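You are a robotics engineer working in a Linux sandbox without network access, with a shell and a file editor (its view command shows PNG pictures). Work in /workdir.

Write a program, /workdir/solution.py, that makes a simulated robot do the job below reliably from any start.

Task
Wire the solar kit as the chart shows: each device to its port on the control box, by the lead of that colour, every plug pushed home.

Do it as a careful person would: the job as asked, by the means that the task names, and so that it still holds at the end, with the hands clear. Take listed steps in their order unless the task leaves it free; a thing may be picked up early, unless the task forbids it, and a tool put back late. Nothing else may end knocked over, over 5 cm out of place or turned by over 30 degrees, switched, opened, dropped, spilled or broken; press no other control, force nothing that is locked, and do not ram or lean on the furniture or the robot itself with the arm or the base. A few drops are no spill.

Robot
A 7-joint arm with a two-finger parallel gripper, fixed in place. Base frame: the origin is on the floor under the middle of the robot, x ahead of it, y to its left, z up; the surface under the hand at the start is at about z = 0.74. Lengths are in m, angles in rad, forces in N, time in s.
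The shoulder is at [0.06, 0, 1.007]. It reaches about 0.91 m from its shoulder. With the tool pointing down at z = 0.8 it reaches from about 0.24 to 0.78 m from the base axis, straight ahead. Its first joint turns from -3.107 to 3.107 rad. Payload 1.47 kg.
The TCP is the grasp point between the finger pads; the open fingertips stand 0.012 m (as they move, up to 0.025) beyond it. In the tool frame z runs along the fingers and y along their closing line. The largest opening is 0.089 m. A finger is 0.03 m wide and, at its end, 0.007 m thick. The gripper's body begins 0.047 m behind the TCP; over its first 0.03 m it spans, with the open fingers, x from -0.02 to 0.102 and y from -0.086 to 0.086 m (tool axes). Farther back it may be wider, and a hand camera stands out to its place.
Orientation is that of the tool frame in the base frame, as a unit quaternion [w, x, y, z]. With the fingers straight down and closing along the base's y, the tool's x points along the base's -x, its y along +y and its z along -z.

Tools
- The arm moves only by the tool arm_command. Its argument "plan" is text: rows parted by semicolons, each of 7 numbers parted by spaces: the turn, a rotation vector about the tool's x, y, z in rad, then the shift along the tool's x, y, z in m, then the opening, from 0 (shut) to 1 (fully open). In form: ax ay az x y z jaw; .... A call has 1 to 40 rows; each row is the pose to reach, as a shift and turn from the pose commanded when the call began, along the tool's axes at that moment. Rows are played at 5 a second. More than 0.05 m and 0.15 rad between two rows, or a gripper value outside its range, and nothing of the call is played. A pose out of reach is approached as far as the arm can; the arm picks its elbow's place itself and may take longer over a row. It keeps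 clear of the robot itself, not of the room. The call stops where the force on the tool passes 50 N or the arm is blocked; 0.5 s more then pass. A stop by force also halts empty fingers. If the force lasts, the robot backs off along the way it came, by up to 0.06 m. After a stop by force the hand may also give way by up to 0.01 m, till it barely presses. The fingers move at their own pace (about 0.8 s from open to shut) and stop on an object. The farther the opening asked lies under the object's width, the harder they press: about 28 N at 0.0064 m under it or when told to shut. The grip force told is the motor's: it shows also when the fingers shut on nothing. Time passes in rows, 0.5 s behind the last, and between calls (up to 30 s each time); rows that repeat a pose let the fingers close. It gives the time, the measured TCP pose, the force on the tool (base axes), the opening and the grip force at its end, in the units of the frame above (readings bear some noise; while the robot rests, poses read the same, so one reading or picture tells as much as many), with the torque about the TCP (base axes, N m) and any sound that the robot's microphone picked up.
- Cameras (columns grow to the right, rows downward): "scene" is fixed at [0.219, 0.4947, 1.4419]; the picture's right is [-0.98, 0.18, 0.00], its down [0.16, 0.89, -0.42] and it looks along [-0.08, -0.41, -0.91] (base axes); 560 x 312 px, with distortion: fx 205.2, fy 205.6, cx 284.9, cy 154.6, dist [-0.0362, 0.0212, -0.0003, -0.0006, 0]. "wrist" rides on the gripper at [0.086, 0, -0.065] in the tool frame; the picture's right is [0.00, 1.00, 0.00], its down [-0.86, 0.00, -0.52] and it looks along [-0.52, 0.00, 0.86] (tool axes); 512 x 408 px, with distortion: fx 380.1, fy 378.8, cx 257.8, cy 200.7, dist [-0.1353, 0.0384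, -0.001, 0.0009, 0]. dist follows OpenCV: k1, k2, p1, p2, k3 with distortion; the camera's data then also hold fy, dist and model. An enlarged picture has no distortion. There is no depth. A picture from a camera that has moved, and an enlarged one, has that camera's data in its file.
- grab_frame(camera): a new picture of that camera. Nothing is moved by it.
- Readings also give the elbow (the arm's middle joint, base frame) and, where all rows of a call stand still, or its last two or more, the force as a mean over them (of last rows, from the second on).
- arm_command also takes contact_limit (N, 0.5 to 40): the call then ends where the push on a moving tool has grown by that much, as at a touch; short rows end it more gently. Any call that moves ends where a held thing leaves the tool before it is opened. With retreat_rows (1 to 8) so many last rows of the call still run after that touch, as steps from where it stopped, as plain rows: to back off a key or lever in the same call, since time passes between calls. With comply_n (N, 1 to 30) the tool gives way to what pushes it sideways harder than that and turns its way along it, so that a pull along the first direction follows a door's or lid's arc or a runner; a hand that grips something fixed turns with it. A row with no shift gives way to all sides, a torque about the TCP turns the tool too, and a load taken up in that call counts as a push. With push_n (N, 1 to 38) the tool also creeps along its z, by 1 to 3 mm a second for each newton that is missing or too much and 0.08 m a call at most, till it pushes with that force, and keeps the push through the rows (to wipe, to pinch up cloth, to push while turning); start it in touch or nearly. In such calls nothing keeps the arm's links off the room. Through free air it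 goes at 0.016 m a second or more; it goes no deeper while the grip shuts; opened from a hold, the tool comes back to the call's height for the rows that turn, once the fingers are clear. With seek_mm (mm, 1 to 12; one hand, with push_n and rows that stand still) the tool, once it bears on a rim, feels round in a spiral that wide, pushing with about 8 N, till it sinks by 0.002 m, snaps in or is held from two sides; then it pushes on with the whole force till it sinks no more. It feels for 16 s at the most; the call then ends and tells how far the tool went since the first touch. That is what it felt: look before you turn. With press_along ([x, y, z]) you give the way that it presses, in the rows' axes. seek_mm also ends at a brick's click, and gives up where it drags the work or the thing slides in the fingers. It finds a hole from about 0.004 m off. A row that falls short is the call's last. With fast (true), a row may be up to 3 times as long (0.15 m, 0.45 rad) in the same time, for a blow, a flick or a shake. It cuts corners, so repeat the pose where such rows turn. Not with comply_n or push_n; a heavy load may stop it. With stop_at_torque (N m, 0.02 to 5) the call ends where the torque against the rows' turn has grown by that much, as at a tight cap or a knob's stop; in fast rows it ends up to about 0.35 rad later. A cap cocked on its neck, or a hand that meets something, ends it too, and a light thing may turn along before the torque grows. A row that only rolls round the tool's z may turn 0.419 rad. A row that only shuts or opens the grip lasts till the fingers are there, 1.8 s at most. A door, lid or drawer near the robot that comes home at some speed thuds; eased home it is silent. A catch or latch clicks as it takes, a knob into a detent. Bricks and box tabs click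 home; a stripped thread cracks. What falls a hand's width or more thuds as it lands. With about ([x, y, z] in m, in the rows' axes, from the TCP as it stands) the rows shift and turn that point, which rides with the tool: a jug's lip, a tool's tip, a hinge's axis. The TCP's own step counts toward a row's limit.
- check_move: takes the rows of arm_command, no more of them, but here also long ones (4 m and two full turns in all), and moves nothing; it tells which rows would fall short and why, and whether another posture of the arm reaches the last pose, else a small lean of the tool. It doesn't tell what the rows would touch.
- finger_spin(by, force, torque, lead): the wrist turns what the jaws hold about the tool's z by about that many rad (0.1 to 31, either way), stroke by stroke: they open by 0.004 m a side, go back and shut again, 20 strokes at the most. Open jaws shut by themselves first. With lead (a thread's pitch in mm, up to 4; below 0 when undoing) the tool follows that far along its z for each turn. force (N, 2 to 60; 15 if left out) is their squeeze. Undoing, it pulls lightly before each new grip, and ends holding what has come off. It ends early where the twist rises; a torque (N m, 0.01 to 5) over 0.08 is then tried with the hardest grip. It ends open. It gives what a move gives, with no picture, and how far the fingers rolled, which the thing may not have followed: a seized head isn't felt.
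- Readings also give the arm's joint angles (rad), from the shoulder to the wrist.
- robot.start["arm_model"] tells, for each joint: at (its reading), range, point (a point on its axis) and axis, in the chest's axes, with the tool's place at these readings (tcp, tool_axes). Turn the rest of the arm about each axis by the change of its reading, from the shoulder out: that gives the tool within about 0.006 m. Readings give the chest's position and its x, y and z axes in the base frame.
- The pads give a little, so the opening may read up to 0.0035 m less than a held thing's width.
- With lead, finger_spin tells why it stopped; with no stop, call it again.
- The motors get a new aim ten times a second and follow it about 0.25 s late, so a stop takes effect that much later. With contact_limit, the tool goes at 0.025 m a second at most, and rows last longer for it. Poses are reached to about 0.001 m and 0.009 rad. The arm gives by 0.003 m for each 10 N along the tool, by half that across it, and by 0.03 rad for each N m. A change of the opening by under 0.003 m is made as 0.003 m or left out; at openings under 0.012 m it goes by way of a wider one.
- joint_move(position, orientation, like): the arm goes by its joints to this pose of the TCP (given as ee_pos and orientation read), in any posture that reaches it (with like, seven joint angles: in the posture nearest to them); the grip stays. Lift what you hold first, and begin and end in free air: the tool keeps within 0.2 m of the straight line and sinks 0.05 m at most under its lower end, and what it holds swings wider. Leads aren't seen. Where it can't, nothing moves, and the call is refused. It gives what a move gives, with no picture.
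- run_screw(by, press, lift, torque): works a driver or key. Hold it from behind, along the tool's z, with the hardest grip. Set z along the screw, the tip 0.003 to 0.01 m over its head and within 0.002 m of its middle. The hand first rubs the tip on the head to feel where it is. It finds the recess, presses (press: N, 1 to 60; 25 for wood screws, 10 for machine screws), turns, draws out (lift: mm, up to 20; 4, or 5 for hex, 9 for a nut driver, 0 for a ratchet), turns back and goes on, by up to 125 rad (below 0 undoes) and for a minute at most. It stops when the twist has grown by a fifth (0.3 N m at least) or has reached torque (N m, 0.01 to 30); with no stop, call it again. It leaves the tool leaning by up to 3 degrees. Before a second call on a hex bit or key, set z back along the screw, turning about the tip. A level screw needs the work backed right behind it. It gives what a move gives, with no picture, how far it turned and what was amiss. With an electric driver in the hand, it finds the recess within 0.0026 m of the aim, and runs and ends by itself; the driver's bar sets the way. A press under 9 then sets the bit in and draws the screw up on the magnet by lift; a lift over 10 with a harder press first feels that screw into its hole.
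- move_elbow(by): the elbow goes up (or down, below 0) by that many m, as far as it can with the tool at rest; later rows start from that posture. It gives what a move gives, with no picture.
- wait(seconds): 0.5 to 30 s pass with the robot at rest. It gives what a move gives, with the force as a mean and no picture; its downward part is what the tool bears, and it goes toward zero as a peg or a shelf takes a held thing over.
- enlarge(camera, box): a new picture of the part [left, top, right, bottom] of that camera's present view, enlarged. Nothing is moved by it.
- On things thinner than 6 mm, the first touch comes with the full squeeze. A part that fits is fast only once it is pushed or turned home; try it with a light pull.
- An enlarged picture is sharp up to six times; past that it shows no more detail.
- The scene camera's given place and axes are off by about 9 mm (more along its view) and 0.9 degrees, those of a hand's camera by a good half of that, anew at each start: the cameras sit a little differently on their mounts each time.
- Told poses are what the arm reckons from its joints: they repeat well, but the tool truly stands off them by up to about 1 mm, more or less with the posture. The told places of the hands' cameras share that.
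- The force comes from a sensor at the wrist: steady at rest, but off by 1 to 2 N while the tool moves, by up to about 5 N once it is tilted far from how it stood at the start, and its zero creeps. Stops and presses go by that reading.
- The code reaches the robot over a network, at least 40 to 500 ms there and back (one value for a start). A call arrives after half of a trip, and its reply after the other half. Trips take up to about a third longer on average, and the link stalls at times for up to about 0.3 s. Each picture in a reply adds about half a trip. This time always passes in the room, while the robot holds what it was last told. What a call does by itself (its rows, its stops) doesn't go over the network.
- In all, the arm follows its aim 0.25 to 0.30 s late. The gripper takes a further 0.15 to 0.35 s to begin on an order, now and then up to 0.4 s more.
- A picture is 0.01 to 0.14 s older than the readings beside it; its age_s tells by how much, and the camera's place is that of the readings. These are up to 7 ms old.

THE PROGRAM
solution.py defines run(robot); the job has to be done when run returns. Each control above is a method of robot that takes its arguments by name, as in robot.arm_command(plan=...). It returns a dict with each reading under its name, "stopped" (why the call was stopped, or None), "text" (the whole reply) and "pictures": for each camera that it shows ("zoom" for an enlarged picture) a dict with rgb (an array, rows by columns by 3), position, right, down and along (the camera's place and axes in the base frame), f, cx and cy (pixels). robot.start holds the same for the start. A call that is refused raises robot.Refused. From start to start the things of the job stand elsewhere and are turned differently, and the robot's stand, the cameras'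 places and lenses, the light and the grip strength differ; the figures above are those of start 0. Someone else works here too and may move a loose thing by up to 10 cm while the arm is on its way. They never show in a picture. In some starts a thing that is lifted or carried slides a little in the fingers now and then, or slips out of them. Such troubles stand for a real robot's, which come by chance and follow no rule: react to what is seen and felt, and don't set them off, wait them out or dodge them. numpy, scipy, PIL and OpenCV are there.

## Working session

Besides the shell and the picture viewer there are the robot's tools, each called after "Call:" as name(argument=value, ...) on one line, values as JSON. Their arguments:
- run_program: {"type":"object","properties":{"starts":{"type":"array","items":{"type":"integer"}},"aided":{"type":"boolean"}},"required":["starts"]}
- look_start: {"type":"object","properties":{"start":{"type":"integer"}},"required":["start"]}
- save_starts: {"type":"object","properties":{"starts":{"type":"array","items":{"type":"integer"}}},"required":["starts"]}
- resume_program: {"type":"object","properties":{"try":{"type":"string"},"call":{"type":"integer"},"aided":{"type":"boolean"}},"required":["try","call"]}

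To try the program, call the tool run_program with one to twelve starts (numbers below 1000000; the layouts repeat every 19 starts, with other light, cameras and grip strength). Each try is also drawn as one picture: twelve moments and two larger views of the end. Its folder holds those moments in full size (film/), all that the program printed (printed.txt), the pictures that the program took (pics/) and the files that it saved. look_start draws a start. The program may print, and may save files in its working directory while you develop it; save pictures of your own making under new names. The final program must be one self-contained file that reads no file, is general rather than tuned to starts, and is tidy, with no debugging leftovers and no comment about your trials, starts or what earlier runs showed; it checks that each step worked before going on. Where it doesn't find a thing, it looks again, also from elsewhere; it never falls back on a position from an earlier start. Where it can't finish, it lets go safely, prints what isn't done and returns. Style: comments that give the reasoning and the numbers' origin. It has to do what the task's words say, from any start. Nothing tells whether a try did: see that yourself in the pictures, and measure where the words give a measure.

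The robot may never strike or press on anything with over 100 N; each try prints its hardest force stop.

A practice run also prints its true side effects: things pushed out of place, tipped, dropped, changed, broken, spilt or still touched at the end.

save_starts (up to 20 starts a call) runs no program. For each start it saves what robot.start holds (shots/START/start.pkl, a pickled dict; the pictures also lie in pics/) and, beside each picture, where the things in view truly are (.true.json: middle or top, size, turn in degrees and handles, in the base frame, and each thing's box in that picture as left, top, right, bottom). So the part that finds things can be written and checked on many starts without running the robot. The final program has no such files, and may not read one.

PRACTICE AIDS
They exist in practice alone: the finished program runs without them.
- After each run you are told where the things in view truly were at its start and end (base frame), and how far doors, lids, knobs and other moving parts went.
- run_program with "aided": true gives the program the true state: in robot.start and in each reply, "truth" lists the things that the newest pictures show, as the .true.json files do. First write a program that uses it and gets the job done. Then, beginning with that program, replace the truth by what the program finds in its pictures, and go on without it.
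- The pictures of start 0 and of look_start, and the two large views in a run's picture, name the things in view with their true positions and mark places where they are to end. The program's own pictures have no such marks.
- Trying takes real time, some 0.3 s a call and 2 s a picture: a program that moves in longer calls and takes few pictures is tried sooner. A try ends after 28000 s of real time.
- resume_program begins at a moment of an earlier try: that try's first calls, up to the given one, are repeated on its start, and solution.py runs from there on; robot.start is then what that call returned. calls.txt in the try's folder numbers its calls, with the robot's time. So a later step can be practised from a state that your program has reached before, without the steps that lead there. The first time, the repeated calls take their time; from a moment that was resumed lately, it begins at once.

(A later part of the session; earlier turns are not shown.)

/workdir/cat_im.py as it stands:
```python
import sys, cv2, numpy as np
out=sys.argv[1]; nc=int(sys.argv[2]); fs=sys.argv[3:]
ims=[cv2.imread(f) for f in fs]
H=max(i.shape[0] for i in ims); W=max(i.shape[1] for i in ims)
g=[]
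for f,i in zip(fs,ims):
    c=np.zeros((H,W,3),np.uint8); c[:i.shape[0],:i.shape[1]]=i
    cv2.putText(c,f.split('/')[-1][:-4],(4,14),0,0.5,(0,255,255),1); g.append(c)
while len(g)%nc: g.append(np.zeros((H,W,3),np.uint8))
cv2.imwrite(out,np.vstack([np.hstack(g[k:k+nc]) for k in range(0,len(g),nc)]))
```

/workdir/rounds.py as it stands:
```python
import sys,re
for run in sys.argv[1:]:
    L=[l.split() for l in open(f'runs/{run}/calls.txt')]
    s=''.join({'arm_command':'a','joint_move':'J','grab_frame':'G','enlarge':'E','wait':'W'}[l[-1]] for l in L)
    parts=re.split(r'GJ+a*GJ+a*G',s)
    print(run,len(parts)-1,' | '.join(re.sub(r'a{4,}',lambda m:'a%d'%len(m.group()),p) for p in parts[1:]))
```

```bash
cd /workdir && ls runs/049_start96 && python3 rounds.py 049_start96 | tail -30; tail -c 6000 runs/049_start96/calls.txt
```

```text
calls.txt
film
film.png
pics
printed.txt
solution.py
049_start96 12 aJJEa6WaaEa20Ja | aJEa6Ea18Ja | aJa5Wa6Ja | aJEa6WaaEa17Ja | aJEa6Ea20Ja | aJEa6WaaEa20Ja | aJJEa6Ea33Ja | aJEa6WaaEa17Ja | aJJEa6Ea22Ja | aJa6Wa6Ja | aJJEa6WaaEa18Ja | aJJEa7Ea19JJEJEJJEJJEJEJEJJEJEJEJEaJa10JEJEJJEJEJEJJEJEJEJEaJa10JEJEJJEJEJEJJEJEJEJEaJa10JEJEJJEJEJEJJEJEJEJEaJa10JEJEJJEJEJEJJEJEJEJEaJa10JEJEJJEJEJEJJEJEJEJEaJa19
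rm_command
416 1027.4 s arm_command
417 1028.6 s arm_command
418 1029.9 s arm_command
419 1031.1 s arm_command
420 1032.5 s arm_command
421 1033.6 s arm_command
422 1035.0 s arm_command
423 1036.5 s arm_command
424 1047.6 s arm_command
425 1049.8 s joint_move
426 1051.6 s arm_command
427 1051.9 s grab_frame
428 1054.0 s joint_move
429 1054.3 s grab_frame
430 1056.5 s joint_move
431 1056.8 s grab_frame
432 1059.3 s arm_command
433 1067.0 s joint_move
434 1069.0 s joint_move
435 1069.3 s enlarge
436 1071.0 s arm_command
437 1073.4 s arm_command
438 1074.5 s arm_command
439 1076.0 s arm_command
440 1088.6 s arm_command
441 1090.4 s arm_command
442 1092.8 s arm_command
443 1093.1 s enlarge
444 1097.3 s arm_command
445 1098.4 s arm_command
446 1099.6 s arm_command
447 1100.9 s arm_command
448 1102.1 s arm_command
449 1103.4 s arm_command
450 1104.7 s arm_command
451 1105.9 s arm_command
452 1107.2 s arm_command
453 1108.5 s arm_command
454 1109.7 s arm_command
455 1111.0 s arm_command
456 1112.3 s arm_command
457 1113.5 s arm_command
458 1114.6 s arm_command
459 1116.4 s arm_command
460 1117.9 s arm_command
461 1130.5 s arm_command
462 1131.8 s arm_command
463 1138.6 s joint_move
464 1140.6 s joint_move
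465 1140.9 s enlarge
466 1143.0 s joint_move
467 1143.3 s enlarge
468 1147.6 s joint_move
469 1149.3 s joint_move
470 1149.7 s enlarge
471 1152.0 s joint_move
472 1153.6 s joint_move
473 1153.9 s enlarge
474 1155.3 s joint_move
475 1155.6 s enlarge
476 1157.1 s joint_move
477 1157.4 s enlarge
478 1164.6 s joint_move
479 1166.2 s joint_move
480 1166.5 s enlarge
481 1168.0 s joint_move
482 1168.4 s enlarge
483 1170.0 s joint_move
484 1170.3 s enlarge
485 1172.3 s joint_move
486 1172.5 s enlarge
487 1174.3 s arm_command
488 1175.6 s joint_move
489 1179.2 s arm_command
490 1180.4 s arm_command
491 1181.9 s arm_command
492 1183.1 s arm_command
493 1184.2 s arm_command
494 1185.8 s arm_command
495 1187.3 s arm_command
496 1201.4 s arm_command
497 1202.9 s arm_command
498 1204.0 s arm_command
499 1209.7 s joint_move
500 1210.0 s enlarge
501 1212.3 s joint_move
502 1212.7 s enlarge
503 1214.5 s joint_move
504 1216.1 s joint_move
505 1216.4 s enlarge
506 1217.9 s joint_move
507 1218.2 s enlarge
508 1219.8 s joint_move
509 1220.1 s enlarge
510 1227.3 s joint_move
511 1228.9 s joint_move
512 1229.2 s enlarge
513 1230.8 s joint_move
514 1231.0 s enlarge
515 1232.7 s joint_move
516 1233.0 s enlarge
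517 1234.9 s joint_move
518 1235.2 s enlarge
519 1236.9 s arm_command
520 1238.3 s joint_move
521 1241.9 s arm_command
522 1243.2 s arm_command
523 1244.6 s arm_command
524 1245.9 s arm_command
525 1247.0 s arm_command
526 1248.6 s arm_command
527 1250.1 s arm_command
528 1264.2 s arm_command
529 1265.7 s arm_command
530 1266.9 s arm_command
531 1272.3 s joint_move
532 1272.6 s enlarge
533 1275.0 s joint_move
534 1275.3 s enlarge
535 1277.3 s joint_move
536 1278.9 s joint_move
537 1279.2 s enlarge
538 1280.7 s joint_move
539 1281.0 s enlarge
540 1282.4 s joint_move
541 1282.7 s enlarge
542 1290.0 s joint_move
543 1291.5 s joint_move
544 1291.8 s enlarge
545 1293.3 s joint_move
546 1293.6 s enlarge
547 1296.1 s joint_move
548 1296.4 s enlarge
549 1299.1 s joint_move
550 1299.4 s enlarge
551 1301.3 s arm_command
552 1302.6 s joint_move
553 1306.2 s arm_command
554 1307.6 s arm_command
555 1309.2 s arm_command
556 1310.5 s arm_command
557 1311.6 s arm_command
558 1313.0 s arm_command
559 1315.3 s arm_command
560 1329.5 s arm_command
561 1330.8 s arm_command
562 1331.9 s arm_command
563 1337.3 s joint_move
564 1337.6 s enlarge
565 1340.8 s joint_move
566 1341.2 s enlarge
567 1343.1 s joint_move
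568 1344.7 s joint_move
569 1345.0 s enlarge
570 1346.5 s joint_move
571 1346.8 s enlarge
572 1348.2 s joint_move
573 1348.5 s enlarge
574 1355.7 s joint_move
575 1357.2 s joint_move
576 1357.5 s enlarge
577 1359.1 s joint_move
578 1359.4 s enlarge
579 1361.0 s joint_move
580 1361.3 s enlarge
581 1363.2 s joint_move
582 1363.5 s enlarge
583 1365.2 s arm_command
584 1366.5 s joint_move
585 1370.1 s arm_command
586 1371.4 s arm_command
587 1372.8 s arm_command
588 1374.1 s arm_command
589 1375.2 s arm_command
590 1376.6 s arm_command
591 1378.2 s arm_command
592 1392.4 s arm_command
593 1393.8 s arm_command
594 1395.0 s arm_command
595 1400.5 s joint_move
596 1400.8 s enlarge
597 1403.1 s joint_move
598 1403.4 s enlarge
599 1405.3 s joint_move
600 1406.9 s joint_move
601 1407.2 s enlarge
602 1408.7 s joint_move
603 1409.0 s enlarge
604 1410.4 s joint_move
605 1410.7 s enlarge
606 1417.9 s joint_move
607 1419.5 s joint_move
608 1419.8 s enlarge
609 1421.3 s joint_move
610 1421.6 s enlarge
611 1423.2 s joint_move
612 1423.6 s enlarge
613 1425.5 s joint_move
614 1425.8 s enlarge
615 1427.3 s arm_command
616 1428.6 s joint_move
617 1432.2 s arm_command
618 1433.5 s arm_command
619 1435.0 s arm_command
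620 1436.3 s arm_command
621 1437.3 s arm_command
622 1439.0 s arm_command
623 1440.4 s arm_command
624 1454.7 s arm_command
625 1456.0 s arm_command
626 1457.2 s arm_command
627 1462.8 s joint_move
628 1463.1 s enlarge
629 1465.4 s joint_move
630 1465.7 s enlarge
631 1468.4 s joint_move
632 1470.0 s joint_move
633 1470.3 s enlarge
634 1471.8 s joint_move
635 1472.1 s enlarge
636 1473.5 s joint_move
637 1473.8 s enlarge
638 1481.1 s joint_move
639 1482.6 s joint_move
640 1482.9 s enlarge
641 1484.5 s joint_move
642 1484.8 s enlarge
643 1487.3 s joint_move
644 1487.6 s enlarge
645 1490.3 s joint_move
646 1490.6 s enlarge
647 1492.3 s arm_command
648 1493.5 s joint_move
649 1497.1 s arm_command
650 1498.3 s arm_command
651 1499.8 s arm_command
652 1501.0 s arm_command
653 1502.3 s arm_command
654 1503.6 s arm_command
655 1504.8 s arm_command
656 1506.1 s arm_command
657 1507.3 s arm_command
658 1508.6 s arm_command
659 1509.9 s arm_command
660 1511.1 s arm_command
661 1512.4 s arm_command
662 1513.6 s arm_command
663 1514.7 s arm_command
664 1517.6 s arm_command
665 1519.0 s arm_command
666 1533.4 s arm_command
667 1535.0 s arm_command
```

```bash
cd /workdir && grep -h "pressed-" runs/*/log.txt runs/*/printed.txt 2>/dev/null | awk '{print $2,$3,$4}' | sort | uniq -c | sort -k4 | head -60; sed -n 252,262p src/job.py; ls runs/049_start96/pics | tail -70 | head -30
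```

```text
      1 pressed-stuck opening 0.0000
      1 pressed-missed opening 0.0029
      1 pressed-stuck opening 0.0044
      1 pressed-missed opening 0.0048
      1 pressed-stuck opening 0.0048
      1 pressed-home opening 0.0065
      1 pressed-missed opening 0.0065
      1 pressed-missed opening 0.0073
      2 pressed-stuck opening 0.0076
      1 pressed-stuck opening 0.0080
      1 pressed-home call 390
      1 pressed-home call 790
      1 pressed-stuck call 862
      1 PROBE pushed [-0.8
      1 PROBE pushed [-1.8
        port, touch, before, deepest, tilt, stalls = socket in self.kit.ports, None, -1.0, -1.0, np.eye(3), 0
        arm.play([(start, R)] * 2)
        zero = arm.force
        for _ in range(45):
            force = arm.force - zero
            push, gone = -force @ inward, (arm.p + arm.R @ R.T @ tip - tip - start) @ inward
            log('      ', np.round((arm.p + arm.R @ R.T @ tip - tip - start) @ axes * 1e3, 1), np.round(force @ axes, 1), np.round(turn_of(tilt) @ axes, 2)[1:])
            if touch is None and push > 2:
                touch, start = gone, start + UP * 0.0004
            inside = bool(travel) or touch is not None and gone - touch > 0.0015
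            limit, loaded = most if inside else PROBING, inside and push > PROBING
586_zoom.json
586_zoom.png
589_zoom.json
589_zoom.png
591_zoom.json
591_zoom.png
593_zoom.json
593_zoom.png
596_zoom.json
596_zoom.png
599_zoom.json
599_zoom.png
601_zoom.json
601_zoom.png
603_zoom.json
603_zoom.png
617_zoom.json
617_zoom.png
619_zoom.json
619_zoom.png
622_zoom.json
622_zoom.png
624_zoom.json
624_zoom.png
626_zoom.json
626_zoom.png
629_zoom.json
629_zoom.png
631_zoom.json
631_zoom.png
```

```bash
cd /workdir && cat src/plan.py | sed -n 1,110p; cat pic.py; cat ends.py
```

```text
@dataclass
class Hold:
    """A way to take hold of a lead that lies on the table."""
    p: np.ndarray               # the TCP with the fingertips on the table
    R: np.ndarray
    jaw: float                  # the opening on the way down
    width: float                # what the fingers should then find between them
    tips: float = 0.0           # how far above the table the fingertips stay
    seat: float = 0.0           # at which such height a plug would sit in them as one does that lay flat

    def raised(self, by):
        return self.p + UP * by, self.R


def standing(point, R, jaw):
    """The TCP's place above a point at which the lowest corner of the fingertips touches the table."""
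    return at_level(point, TABLE - hand_points(np.zeros(3), R, jaw)[:, 2].min())


def tipped(point, middle, yaw, pitch):
    """Where a point goes that rides with a lying plug when its cord lifts the tail, and the turn that this is."""
    nose, tilt = at_level(middle + heading(yaw) * HALF_BODY, TABLE), turn(left_of(yaw) * pitch)
    return nose + tilt @ (point - nose), tilt


def firm_hold(colour, middle, yaw, pitch=0.0):
    """The hold for plugging in: as deep as the table allows, and so far back that the tips clear the socket's face."""
    R, jaw = tool(yaw, LEAN), plug_width(colour) + 0.008
    p, tilt = tipped(standing(middle - heading(yaw) * GRIP_BACK, R, jaw), middle, yaw, pitch)
    down = standing(p, tilt @ R, jaw)
    # A raised tail leaves room to reach 5 mm further round the plug, in case it is raised less than it seems.
    return Hold(down, tilt @ R, jaw, plug_width(colour), max(p[2] - down[2] - 0.005, 0.0), p[2] - down[2])


def home_pose(socket):
    """The tool's pose when a plug in the firm hold is home."""
    hold = firm_hold(socket.colour, socket.place - heading(socket.yaw) * HALF_BODY, socket.yaw)
    return hold.raised(SOCKET_LEVEL - TABLE - plug_height(socket.colour) / 2)


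def waiting_pose(socket):
    """The tool's pose from which it goes down to a socket, clear of the plugs beside it."""
    home, R = home_pose(socket)
    return at_level(home - heading(socket.yaw) * 0.05, CARRY), R


def finger_zone(along, width, jaw):
    """The patches of table that the two fingertips need, beside a thing of that width."""
    return patch(along, jaw / 2 + 0.008, width / 2 + 0.002)


def spread_out(places, cost, count):
    """Indices of the cheapest places, 6 cm apart: what the joints refuse at one place they mostly refuse nearby."""
    order = np.argsort(cost)
    for _ in range(count):
        if len(order):
            yield order[0]
            order = order[np.linalg.norm(places[order] - places[order[0]], axis=1) > 0.06]


class Planner:
    """Works out from a map of the table how a plug can be got at."""

    def __init__(self, kit, table):
        self.kit, self.arm, self.table = kit, kit.arm, table

    def share(self, layer, zone, middle, yaw):
        """How much of a zone, put at middle and turned by yaw, a layer of the map fills."""
        return self.table.read(layer, placed(zone, middle, yaw)).mean(-1)

    def fits(self, hold):
        """Whether the hand clears the kit in this hold."""
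        return self.kit.gap(hand_points(hold.p, hold.R, hold.jaw)) > 0.004

    def anchor(self, colour):
        """Where the lead's other end is fixed, if it is."""
        return next((socket.place for socket in self.kit.sockets if socket.colour == colour and socket.filled), None)

    def crossed(self, plug):
        """Whether another lead runs over the plug, so that it would get between the fingers and be lifted with it.

        A lead that is plugged in may hover, and the map then shows it up to about 8 mm from where it is.
        """
        def runs_over(colour):
            reach = plug_width(plug.colour) / 2 + (-0.002 if self.anchor(colour) is None else 0.007)
            zone = placed(patch((-0.024, 0.014), reach), plug.middle, plug.yaw)
            return (self.table.read(self.table.layers[colour], zone) > 0.6).sum() > 3

        return any(runs_over(colour) for colour in TINTS if colour != plug.colour)

    def lies_free(self, plug):
        """The leaning fingertips touch the table with their rear half; in front they clear a cord, but not a plug."""
        anything, thick = self.table.clutter(plug.colour, plug.cord[:8], plug)
        hold = firm_hold(plug.colour, plug.middle, plug.yaw)
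        return not self.crossed(plug) and all(
            self.share(layer, finger_zone(along, hold.width, hold.jaw), plug.middle, plug.yaw) < 0.02
            for layer, along in ((anything, (-0.02, -0.004)), (thick, (-0.022, 0.011))))

    def route(self, colour, hold, p, R, height, then=()):
        """A way from a hold up, across and to p, R that the hand clears and the joints allow, or None."""
        top, end, anchor = at_level(hold.p, height), at_level(p, max(height, p[2])), self.anchor(colour)
        if anchor is not None and np.linalg.norm(anchor - hold.p) > LEAD_LENGTH - 0.09:
            # A stretched lead has no slack for the lift, so the hand gives way towards its other end.
            top = top + unit(at_level(anchor - hold.p, 0)) * 0.04
        short = turn_of(R @ hold.R.T)[2]
        # Where the last joint would run out, the plug goes the long way round, higher, to pass over its own cord.
        for swing, rise in [(short, 0.0)] + [(short - np.sign(short) * 2 * np.pi, 0.05)] * bool(then):
            tries = 0
import sys,glob
def pic(r,call):
    k=[int(l.split()[0]) for l in open(f'/workdir/runs/{r}/calls.txt') if l.split()[-1] in('enlarge','grab_frame')]
    fs=sorted(glob.glob(f'/workdir/runs/{r}/pics/*.png'),key=lambda f:int(f.split('/')[-1].split('_')[0]))[2:]
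    return fs[k.index(call)]
if __name__=='__main__':
    import subprocess
    subprocess.run(['python3','/workdir/cat_im.py','/workdir/v/a.png',sys.argv[1]]+[pic(a.split(':')[0],int(c)) for a in sys.argv[2:] for c in a.split(':')[1].split(',')])
# the last ten enlarged pictures of each run, one row a run -> v/a.png
import sys,cv2,numpy as np
from pic import pic
rows=[]
for run in sys.argv[1:]:
    E=[int(l.split()[0]) for l in open(f'runs/{run}/calls.txt') if l.split()[-1]=='enlarge'][-10:]
    r=np.hstack([cv2.resize(cv2.resize(cv2.imread(pic(run,c)),(512,410))[:,136:376],(150,256),interpolation=cv2.INTER_AREA) for c in E]); cv2.putText(r,run,(2,14),0,0.5,(0,255,255),1); rows.append(r)
cv2.imwrite('v/a.png',np.vstack(rows))
```

```bash
cd /workdir && grep -n enlarge runs/049_start96/calls.txt | awk -F'[: ]' '{print $2}' | tr '\n' ' '; python3 pic.py 3 049_start96:465,500,532,564,596,628
```

```text
5 7 10 12 16 19 21 23 34 44 74 81 131 141 168 175 205 215 246 253 296 306 334 341 396 406 435 443 465 467 470 473 475 477 480 482 484 486 500 502 505 507 509 512 514 516 518 532 534 537 539 541 544 546 548 550 564 566 569 571 573 576 578 580 582 596 598 601 603 605 608 610 612 614 628 630 633 635 637 640 642 644 646 
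```

View /workdir/v/a.png

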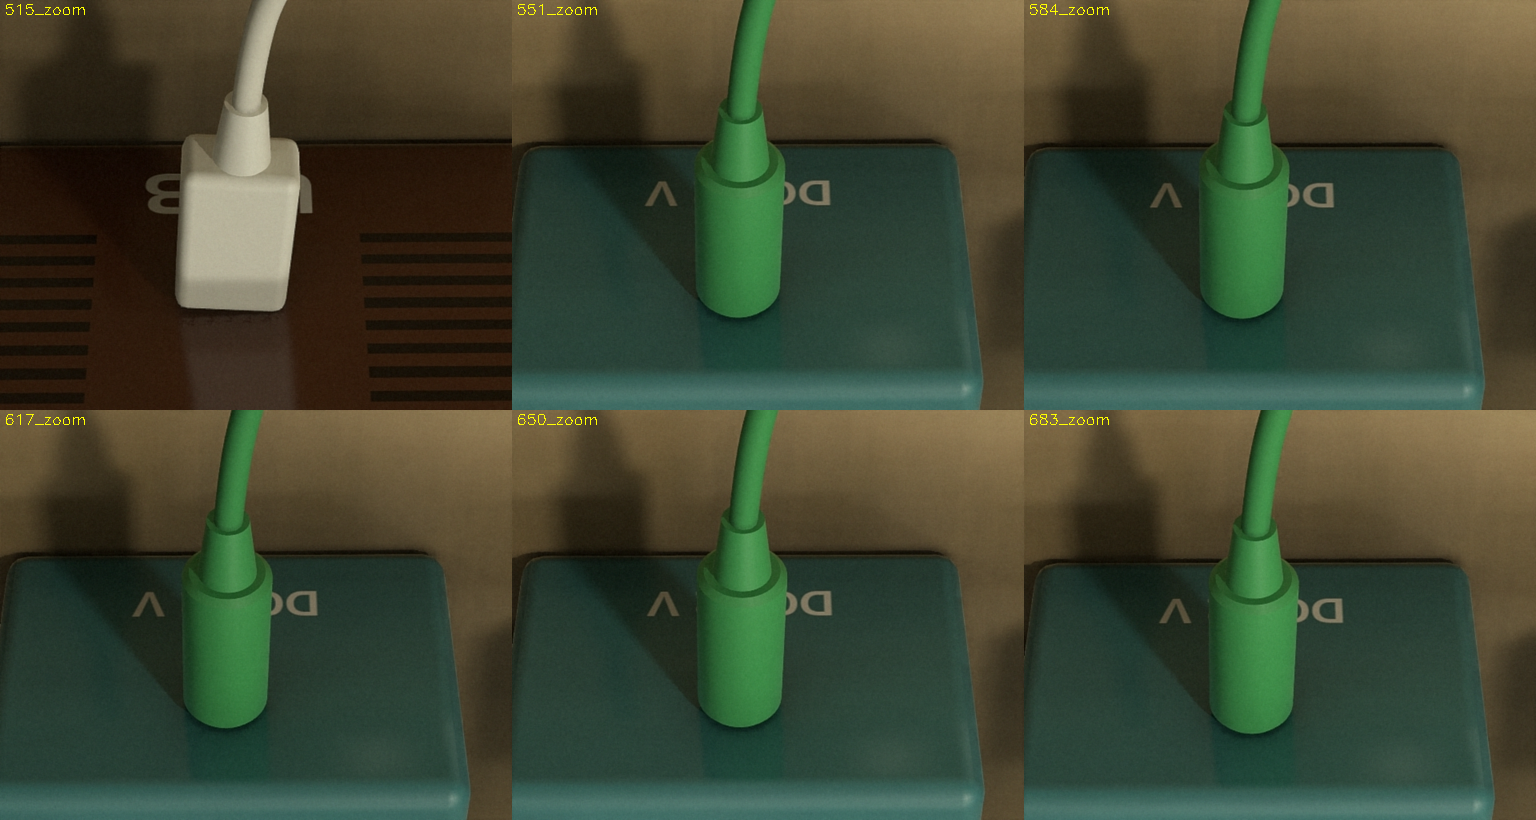

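```bash
cd /workdir && python3 pic.py 3 049_start96:246,253,486,518,582,646
```

```text
(no output)
```

View /workdir/v/a.png

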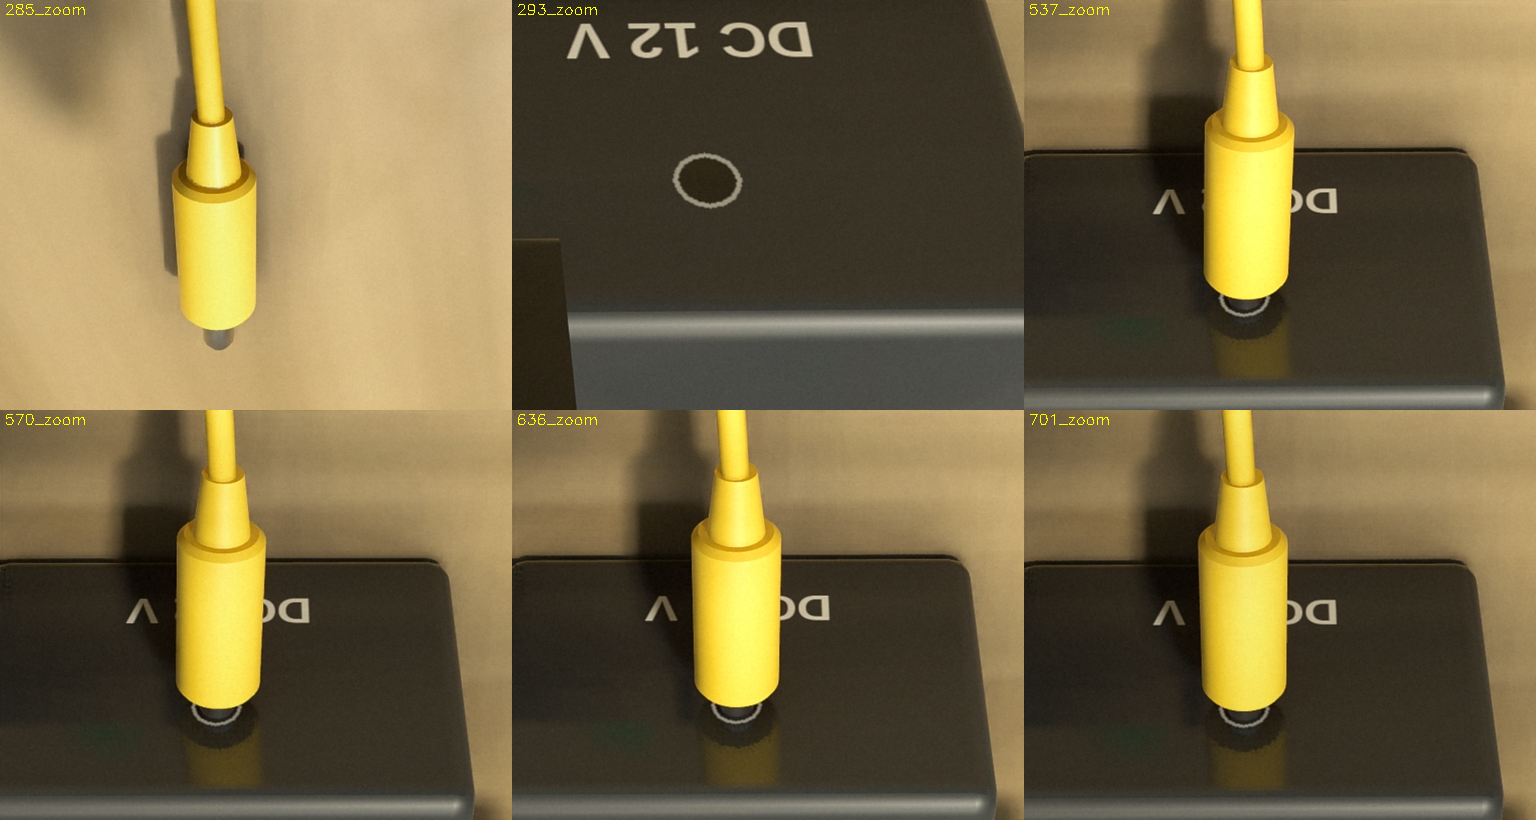

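```bash
cd /workdir && cat mk.py; cat src/dev.py; cat build.sh; sed -n 245,296p runs/049_start96/calls.txt | awk '{printf "%s %s %s | ", $1,$2,$4}'; cat ex36.py
```

```text
import sys,pickle,subprocess
run,call,body=sys.argv[1:4]
S=pickle.load(open('runs/%s/state_%03d.pkl'%(run,int(call)),'rb')); S['layers']={}; S['tried']=[]
open('ex.py','w').write('STATE=%r\n'%pickle.dumps(S)+'''
def restored(robot):
    S=pickle.loads(STATE); robot.start.update({k:S['start'][k] for k in ('arm_model','chest position','chest axes')}); robot=counted(robot)
    robot.start.setdefault('pictures',{})
    if 'wrist' not in robot.start['pictures']: robot.start['pictures']['wrist']=robot.grab_frame(camera='wrist')['pictures']['wrist']
    job=Job(robot); k=job.kit; k.origin,k.yaw=S['origin'],S['yaw']; k.set_box(S['box'],S['box_yaw']); job.arm.gap=k.gap; job.eye.mount=S['mount']; k.row_known=True
    for s,(p,y,f) in zip(k.sockets,S['sockets']): s.place,s.yaw,s.filled,s.home=p,y,f,f
    job.table=TableMap(k.origin,k.yaw,k.is_open); job.table.wood=S['wood']
    return job
'''+open(body).read())
subprocess.run('sh build.sh src/plan.py src/job.py ex.py',shell=True)
import pickle, time
np.set_printoptions(precision=4,suppress=True,linewidth=170)
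_LOG=[]
def log(*a,**k):
    if not _LOG: _LOG.append(open('log.txt','w'))
    print(*a,file=_LOG[0],flush=True)
_T0=time.time(); _CALLS=[0]; _TIMES={}
class counted:
    def __init__(s,r): s._r=r
    def __getattr__(s,k):
        v=getattr(s._r,k)
        if k in('start','Refused'): return v
        def f(**a):
            _CALLS[0]+=1; t=time.time(); T=_TIMES.setdefault(k+('+cl' if 'contact_limit' in a else ''),[0,0])
            try: r=v(**a)
            finally: T[0]+=1; T[1]+=time.time()-t
            if 'heard' in r['text']: log('      HEARD',r['text'].split('heard')[1].split('\n')[0],_CALLS[0])
            return r
        return f
def dump_map(job,ranked):
    M=job.table; COL={'yellow':(255,220,0),'red':(255,40,40),'blue':(60,100,255),'green':(0,220,60),'white':(255,255,255)}
    im=np.clip(sum(M.layers[k][...,None]*np.array(COL[k]) for k in COL)*0.8+40*~np.isfinite(M.range)[...,None],0,255).astype(np.uint8)
    px=lambda P:tuple(int(x) for x in ((P-M.corner)@M.axes.T/M.STEP)[::-1])
    for p in ranked: cv2.arrowedLine(im,px(p.middle),px(p.middle+heading(p.yaw)*0.035),(255,0,255),2)
    cv2.imwrite('map_%03d.png'%_CALLS[0],im[::-1,::-1,::-1])
    k=job.kit; pickle.dump(dict(layers={c:cv2.imencode('.png',np.uint8(v*255))[1] for c,v in M.layers.items()},wood=M.wood,origin=k.origin,yaw=k.yaw,box=k.box,box_yaw=k.box_yaw,mount=job.eye.mount,q=job.arm.q,tried=job.tried,
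        sockets=[(s.place,s.yaw,s.filled) for s in k.sockets],start={a:job.arm.robot.start[a] for a in ('arm_model','chest position','chest axes','ee_pos','orientation','joint angles','opening')}),open('state_%03d.pkl'%_CALLS[0],'wb'))
def peek(job,name):
    pic=job.arm.robot.enlarge(camera='scene',box=[300,60,560,260])['pictures']['zoom']['rgb']; cv2.imwrite('peek_%03d_%s.png'%(_CALLS[0],name),pic[:,:,::-1])
def probe(job,name,colour):
    if 'truth' not in job.arm.robot.start: return
    r=job.arm.robot.grab_frame(camera='wrist'); a=job.arm
    T=[t for t in r.get('truth',[]) if t['name']==colour+' plug']
    if not T: return
    t=min(T,key=lambda t:np.linalg.norm(t['centre']-a.p)); h=firm_hold(colour,np.array([0,0,TABLE+plug_height(colour)/2]),0.0)
    nominal=a.p+a.R@h.R.T@(np.array([0,0,TABLE+plug_height(colour)/2])-h.p); yaw=bearing(-a.R[:,0])
    log('    PROBE',name,np.round((t['centre']-nominal)@turn(UP*yaw)*1e3,1),'yaw',round((t['yaw']-np.degrees(yaw))%180-90),'tilt',t['tilt'],'z',t['foot_top_z'])
cd /workdir; cat src/head.py src/dev.py src/arm.py src/see.py src/table.py src/kit.py "$@" > solution.py; python3 -c "import ast;ast.parse(open('solution.py').read())"
245 610.5 joint_move | 246 610.9 enlarge | 247 612.6 arm_command | 248 614.7 arm_command | 249 616.3 arm_command | 250 628.7 arm_command | 251 630.5 arm_command | 252 632.9 arm_command | 253 633.1 enlarge | 254 637.5 arm_command | 255 638.5 arm_command | 256 639.8 arm_command | 257 641.0 arm_command | 258 642.3 arm_command | 259 643.5 arm_command | 260 644.8 arm_command | 261 646.1 arm_command | 262 647.3 arm_command | 263 648.6 arm_command | 264 649.8 arm_command | 265 651.1 arm_command | 266 652.4 arm_command | 267 653.6 arm_command | 268 654.9 arm_command | 269 656.1 arm_command | 270 657.4 arm_command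 | 271 658.6 arm_command | 272 659.9 arm_command | 273 661.1 arm_command | 274 662.4 arm_command | 275 663.6 arm_command | 276 664.9 arm_command | 277 666.0 arm_command | 278 667.8 arm_command | 279 670.0 arm_command | 280 671.3 arm_command | 281 672.9 arm_command | 282 674.2 arm_command | 283 675.3 arm_command | 284 676.7 arm_command | 285 678.3 arm_command | 286 692.5 arm_command | 287 694.3 joint_move | 288 696.4 arm_command | 289 696.7 grab_frame | 290 699.4 joint_move | 291 699.7 grab_frame | 292 702.7 joint_move | 293 703.0 grab_frame | 294 705.9 arm_command | 295 709.6 joint_move | 296 709.9 enlarge | def restored(robot,f):
    robot.start.update(MODEL0); robot=counted(robot); S=pickle.loads(f)
    robot.start.setdefault('pictures',{})
    if 'wrist' not in robot.start['pictures']: robot.start['pictures']['wrist']=robot.grab_frame(camera='wrist')['pictures']['wrist']
    job=Job(robot); k=job.kit; k.origin,k.yaw=S['origin'],S['yaw']; k.set_box(S['box'],S['box_yaw']); job.arm.gap=k.gap; job.eye.mount=S['mount']; k.row_known=True
    for s,(p,y,f) in zip(k.sockets,S['sockets']): s.place,s.yaw,s.filled,s.home=p,y,f,f
    job.table=TableMap(k.origin,k.yaw,k.is_open); job.table.wood=S['wood']
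    return job
STATE=b'\x80\x04\x95\xe5\t\x00\x00\x00\x00\x00\x00}\x94(\x8c\x06layers\x94}\x94\x8c\x04wood\x94\x8c\x16numpy._core.multiarray\x94\x8c\x0c_reconstruct\x94\x93\x94\x8c\x05numpy\x94\x8c\x07ndarray\x94\x93\x94K\x00\x85\x94C\x01b\x94\x87\x94R\x94(K\x01K\x03\x85\x94h\x07\x8c\x05dtype\x94\x93\x94\x8c\x02f4\x94\x89\x88\x87\x94R\x94(K\x03\x8c\x01<\x94NNNJ\xff\xff\xff\xffJ\xff\xff\xff\xffK\x00t\x94b\x89C\x0c\x00I2>H\x00\xd6\xbe\x92,\x98@\x94t\x94b\x8c\x06origin\x94h\x06h\tK\x00\x85\x94h\x0b\x87\x94R\x94(K\x01K\x03\x85\x94h\x10\x8c\x02f8\x94\x89\x88\x87\x94R\x94(K\x03h\x14NNNJ\xff\xff\xff\xffJ\xff\xff\xff\xffK\x00t\x94b\x89C\x18\x8aUpl\xe6\xbc\xe1?3\x97CQ\xfb\x11\xb6?\xcd\xcc\xcc\xcc\xcc\xcc\xe8?\x94t\x94b\x8c\x03yaw\x94h\x04\x8c\x06scalar\x94\x93\x94h\x10\x8c\x02f8\x94\x89\x88\x87\x94R\x94(K\x03h\x14NNNJ\xff\xff\xff\xffJ\xff\xff\xff\xffK\x00t\x94bC\x08\xc1]Bw1\x06P?\x94\x86\x94R\x94\x8c\x03box\x94h\x06h\tK\x00\x85\x94h\x0b\x87\x94R\x94(K\x01K\x03\x85\x94h\x1f\x89C\x18.\xa1\x02\x1fzT\xe2?be\x8e\x02h\xcd\xb5?\xcd\xcc\xcc\xcc\xcc\xcc\xe8?\x94t\x94b\x8c\x07box_yaw\x94h%h(C\x08\xbe\x87\x97\xf6\x07\xcd\xa8\xbf\x94\x86\x94R\x94\x8c\x05mount\x94h\x06h\tK\x00\x85\x94h\x0b\x87\x94R\x94(K\x01K\x06\x85\x94h\x1f\x89C0\x9a11\x13i\x15q\xbfd\xc5V\x03Dbs?\xa2\xfa\x1f\x84\x06dK\xbf\x8a]T|\xca\x82a\xbf\x9e\xa1\xd9\xd2&bx?2,\xc1\x81\x0fN\x84?\x94t\x94b\x8c\x01q\x94h\x06h\tK\x00\x85\x94h\x0b\x87\x94R\x94(K\x01K\x07\x85\x94h\x1f\x89C8J\x0c\x02+\x87\x16\xff\xbfm\xe7\xfb\xa9\xf1\xd2\xe1\xbfJ\x0c\x02+\x87\x16\xf1?\x85\xebQ\xb8\x1e\x85\xfd?w\xbe\x9f\x1a/\xdd\xd4?{\x14\xaeG\xe1z\xfc?X9\xb4\xc8v\xbe\x03@\x94t\x94b\x8c\x05tried\x94]\x94\x8c\x07plug in\x94\x8c\x04blue\x94h\x06h\tK\x00\x85\x94h\x0b\x87\x94R\x94(K\x01K\x03\x85\x94h\x1f\x89C\x186~\xe1\xb27\xba\xd4?ZN)Ao\x8b\xb6?\x16\xd9\xce\xf7S\xe3\xe7?\x94t\x94b\x87\x94a\x8c\x07sockets\x94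]\x94(h\x06h\tK\x00\x85\x94h\x0b\x87\x94R\x94(K\x01K\x03\x85\x94h\x1f\x89C\x18\x18\x83/\x86\x9fr\xe2?\'\xf4\x87j&\x9e\xc4?\xcd\xcc\xcc\xcc\xcc\xcc\xe8?\x94t\x94bh7\x89\x87\x94h\x06h\tK\x00\x85\x94h\x0b\x87\x94R\x94(K\x01K\x03\x85\x94h\x1f\x89C\x18#\x12\x99\xd2\x8cc\xe2?\xd8&\xcfk\xda\x84\xbf?\xcd\xcc\xcc\xcc\xcc\xcc\xe8?\x94t\x94bh7\x89\x87\x94h\x06h\tK\x00\x85\x94h\x0b\x87\x94R\x94(K\x01K\x03\x85\x94h\x1f\x89C\x18.\xa1\x02\x1fzT\xe2?be\x8e\x02h\xcd\xb5?\xcd\xcc\xcc\xcc\xcc\xcc\xe8?\x94t\x94bh7\x88\x87\x94h\x06h\tK\x00\x85\x94h\x0b\x87\x94R\x94(K\x01K\x03\x85\x94h\x1f\x89C\x1890lkgE\xe2?\xd8G\x9b2\xeb+\xa8?\xcd\xcc\xcc\xcc\xcc\xcc\xe8?\x94t\x94bh7\x89\x87\x94h\x06h\tK\x00\x85\x94h\x0b\x87\x94R\x94(K\x01K\x03\x85\x94h\x1f\x89C\x18D\xbf\xd5\xb7T6\xe2?\xb0\x13g\x80\x19\xf4\x82?\xcd\xcc\xcc\xcc\xcc\xcc\xe8?\x94t\x94bh7\x89\x87\x94h\x06h\tK\x00\x85\x94h\x0b\x87\x94R\x94(K\x01K\x03\x85\x94h\x1f\x89C\x18O\xd0\xce\x9c\x8d\xba\xe1?/o\x8c\xcd\x91\xa6\xd7?\xcd\xcc\xcc\xcc\xcc\xcc\xe8?\x94t\x94bh,\x89\x87\x94h\x06h\tK\x00\x85\x94h\x0b\x87\x94R\x94(K\x01K\x03\x85\x94h\x1f\x89C\x18\xda\xe1rB\xed\xbb\xe1?T\x98\xe3o\xf3\xf1\xcf?\xcd\xcc\xcc\xcc\xcc\xcc\xe8?\x94t\x94bh,\x89\x87\x94h\x06h\tK\x00\x85\x94h\x0b\x87\x94R\x94(K\x01K\x03\x85\x94h\x1f\x89C\x18\xb5\x00\xaa1\x7f\xbd\xe1?\xf6]2\x0c\xb4&\xb7\xbf\xcd\xcc\xcc\xcc\xcc\xcc\xe8?\x94t\x94bh,\x89\x87\x94h\x06h\tK\x00\x85\x94h\x0b\x87\x94R\x94(K\x01K\x03\x85\x94h\x1f\x89C\x18\x1d\xb9kT\x8f\xbf\xe1?\x0c:\xedi\x04\xaa\xc9\xbf\xcd\xcc\xcc\xcc\xcc\xcc\xe8?\x94t\x94bh,\x89\x87\x94h\x06h\tK\x00\x85\x94h\x0b\x87\x94R\x94(K\x01K\x03\x85\x94h\x1f\x89C\x18\x86\xc2e\'\xca\xc0\xe1?!\x16a\xc6\xf2\'\xd5\xbf\xcd\xcc\xcc\xcc\xcc\xcc\xe8?\x94t\x94bh,\x89\x87\x94e\x8c\x05start\x94}\x94(\x8c\tarm_model\x94}\x94(\x8c\x02at\x94]\x94(G?\xf0\xeeX\xa3/D\x91G\xbf\xda\xe0"\x14&\xferG?q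)\x88\x8f\x86\x1aaG?\xff\xff\xe0\x8a\xef\xb2\xabG?Y\xb9\x0e\xa9\xe6\xee\xb7G?\xf8\xf9\xf0\x1b\x86nDG\xc0\x00\xa3\xa7\xda\xa4\xfc\xa4e\x8c\x05range\x94]\x94(]\x94(G\xc0\x08oD\x91)\x88\x90G@\x08oD\x91)\x88\x90e]\x94(G\xc0\x002V\xff\xc1\x15\xdfG@\x00y\xd5\xe4\xa3\x83\'e]\x94(G\xc0\x08oD\x91)\x88\x90G@\x08oD\x91)\x88\x90e]\x94(G\xbf\xaa\xce\xee\x0f<\xb3\xe5G@\tE\xbc\x01\xa3n/e]\x94(G\xc0\x08oD\x91)\x88\x90G@\x08oD\x91)\x88\x90e]\x94(G\xbf\xfa\x87i\xec,\xe4eG@\x08\xda\x80If{_e]\x94(G\xc0\x08oD\x91)\x88\x90G@\x08oD\x91)\x88\x90ee\x8c\x05point\x94]\x94(]\x94(G?\xae\xb8Q\xeb\x85\x1e\xb8G\x00\x00\x00\x00\x00\x00\x00\x00G\x00\x00\x00\x00\x00\x00\x00\x00e]\x94(G?\xae\xb8Q\xeb\x85\x1e\xb8G\x00\x00\x00\x00\x00\x00\x00\x00G\x00\x00\x00\x00\x00\x00\x00\x00e]\x94(G?V\xf0\x06\x8d\xb8\xba\xc7G\xbf\xba\xa6L/\x83{JG?\xd1\x1e\xb8Q\xeb\x85\x1fe]\x94(G?\x99J\xf4\xf0\xd8D\xd0G\xbf\xaf\xd8\xad\xab\x9fU\x9bG?\xd2~\xf9\xdb"\xd0\xe5e]\x94(G?\xc8\x8c\xe7\x03\xaf\xb7\xe9G?\xcei\xadB\xc3\xc9\xefG?\xd7@N\xa4\xa8\xc1Ue]\x94(G?\xc8\x8c\xe7\x03\xaf\xb7\xe9G?\xcei\xadB\xc3\xc9\xefG?\xd7@N\xa4\xa8\xc1Ue]\x94(G?\xcdL\x98_\x06\xf6\x94G?\xd3t\xbcj~\xf9\xdbG?\xd1\x0b\x0f\'\xbb/\xecee\x8c\x04axis\x94]\x94(]\x94(G\x00\x00\x00\x00\x00\x00\x00\x00G\x00\x00\x00\x00\x00\x00\x00\x00G?\xf0\x00\x00\x00\x00\x00\x00e]\x94(G\xbf\xeb\xe3S\xf7\xce\xd9\x17G?\xdfb\xb6\xae}VmG\x00\x00\x00\x00\x00\x00\x00\x00e]\x94(G\xbf\xc9\x96R\xbd<6\x11G\xbf\xd6\xbd<6\x114\x05G?\xed8\x1d}\xbfH\x80e]\x94(G\xbf\xeb\xf2\x12\xd7s\x18\xfcG?\xdf,\xa5zxl"G\xbf[\xdaQ\x19\xce\x07_e]\x94(G?\xdf,\xa5zxl"G?\xeb\xf2\x12\xd7s\x18\xfcG\xbf\x83\x0b\xe0\xde\xd2\x88\xcee]\x94(G\xbf\xeb\xf2\x12\xd7s\x18\xfcG?\xdf,\xa5zxl"G\xbf\x1a6\xe2\xeb\x1cC-e]\x94(G?3\xa9*0U2aG?:6\xe2\xeb\x1cC-G\xbf\xf0\x00\x00\x00\x00\x00\x00ee\x8c\x06slides\x94]\x94(\x89\x89\x89\x89\x89\x89\x89e\x8c\x03tcp\x94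]\x94(G?\xcdL\x98_\x06\xf6\x94G?\xd3t\xbcj~\xf9\xdbG?\xbd\xd2\xf1\xa9\xfb\xe7me\x8c\ttool_axes\x94]\x94(]\x94(G\xbf\xf0\x00\x00\x00\x00\x00\x00G\xbf3\xa9*0U2aG\xbf3\xa9*0U2ae]\x94(G\xbf3\xa9*0U2aG?\xf0\x00\x00\x00\x00\x00\x00G?:6\xe2\xeb\x1cC-e]\x94(G?3\xa9*0U2aG?:6\xe2\xeb\x1cC-G\xbf\xf0\x00\x00\x00\x00\x00\x00eeu\x8c\x0echest position\x94]\x94(G\xbf\x1a6\xe2\xeb\x1cC-G\xbf\x1a6\xe2\xeb\x1cC-G?\xf0\x1b\xdaQ\x19\xce\x07e\x8c\nchest axes\x94]\x94(]\x94(G?\xf0\x00\x00\x00\x00\x00\x00G?:6\xe2\xeb\x1cC-G\x00\x00\x00\x00\x00\x00\x00\x00e]\x94(G\xbf:6\xe2\xeb\x1cC-G?\xf0\x00\x00\x00\x00\x00\x00G\x00\x00\x00\x00\x00\x00\x00\x00e]\x94(G\x00\x00\x00\x00\x00\x00\x00\x00G\x00\x00\x00\x00\x00\x00\x00\x00G?\xf0\x00\x00\x00\x00\x00\x00ee\x8c\x06ee_pos\x94]\x94(G?\xcdIQ\x82\xa9\x93\x0cG?\xd3y\xa6\xb5\x0b\x0f(G?\xf1\xf9\xdb"\xd0\xe5`e\x8c\x0borientation\x94]\x94(G\x00\x00\x00\x00\x00\x00\x00\x00G\x00\x00\x00\x00\x00\x00\x00\x00G?\xf0\x00\x00\x00\x00\x00\x00G\x00\x00\x00\x00\x00\x00\x00\x00e\x8c\x0cjoint angles\x94]\x94(G?\xf0\xed\x91hr\xb0!G\xbf\xda\xf1\xa9\xfb\xe7l\x8bG?h\x93t\xbcj~\xfaG@\x00\x00\x00\x00\x00\x00\x00G?`bM\xd2\xf1\xa9\xfcG?\xf8\xf5\xc2\x8f\\(\xf6G\xc0\x00\xa3\xd7\n=p\xa4e\x8c\x07opening\x94G?\xb6\xbb\x98\xc7\xe2\x82Auu.'

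def run(robot):
    global HARDEST_PUSH
    job=restored(robot,STATE); arm=job.arm; arm.jaw=0; s=job.kit.devices[2]; start,R=arm.p.copy(),home_pose(s)[1]
    s.place=s.place+at_level(start+heading(s.yaw)*(PIN+0.006)-home_pose(s)[0],0)
    r=job.push(s,start,R,17); log('insert',r); probe(job,'pushed','blue'); s.filled=True
    arm.grip(0.021); job.press_home(s)
    L=open('log.txt').read().split('insert',1)[1]; print(' '.join(L.split())[-900:])
```

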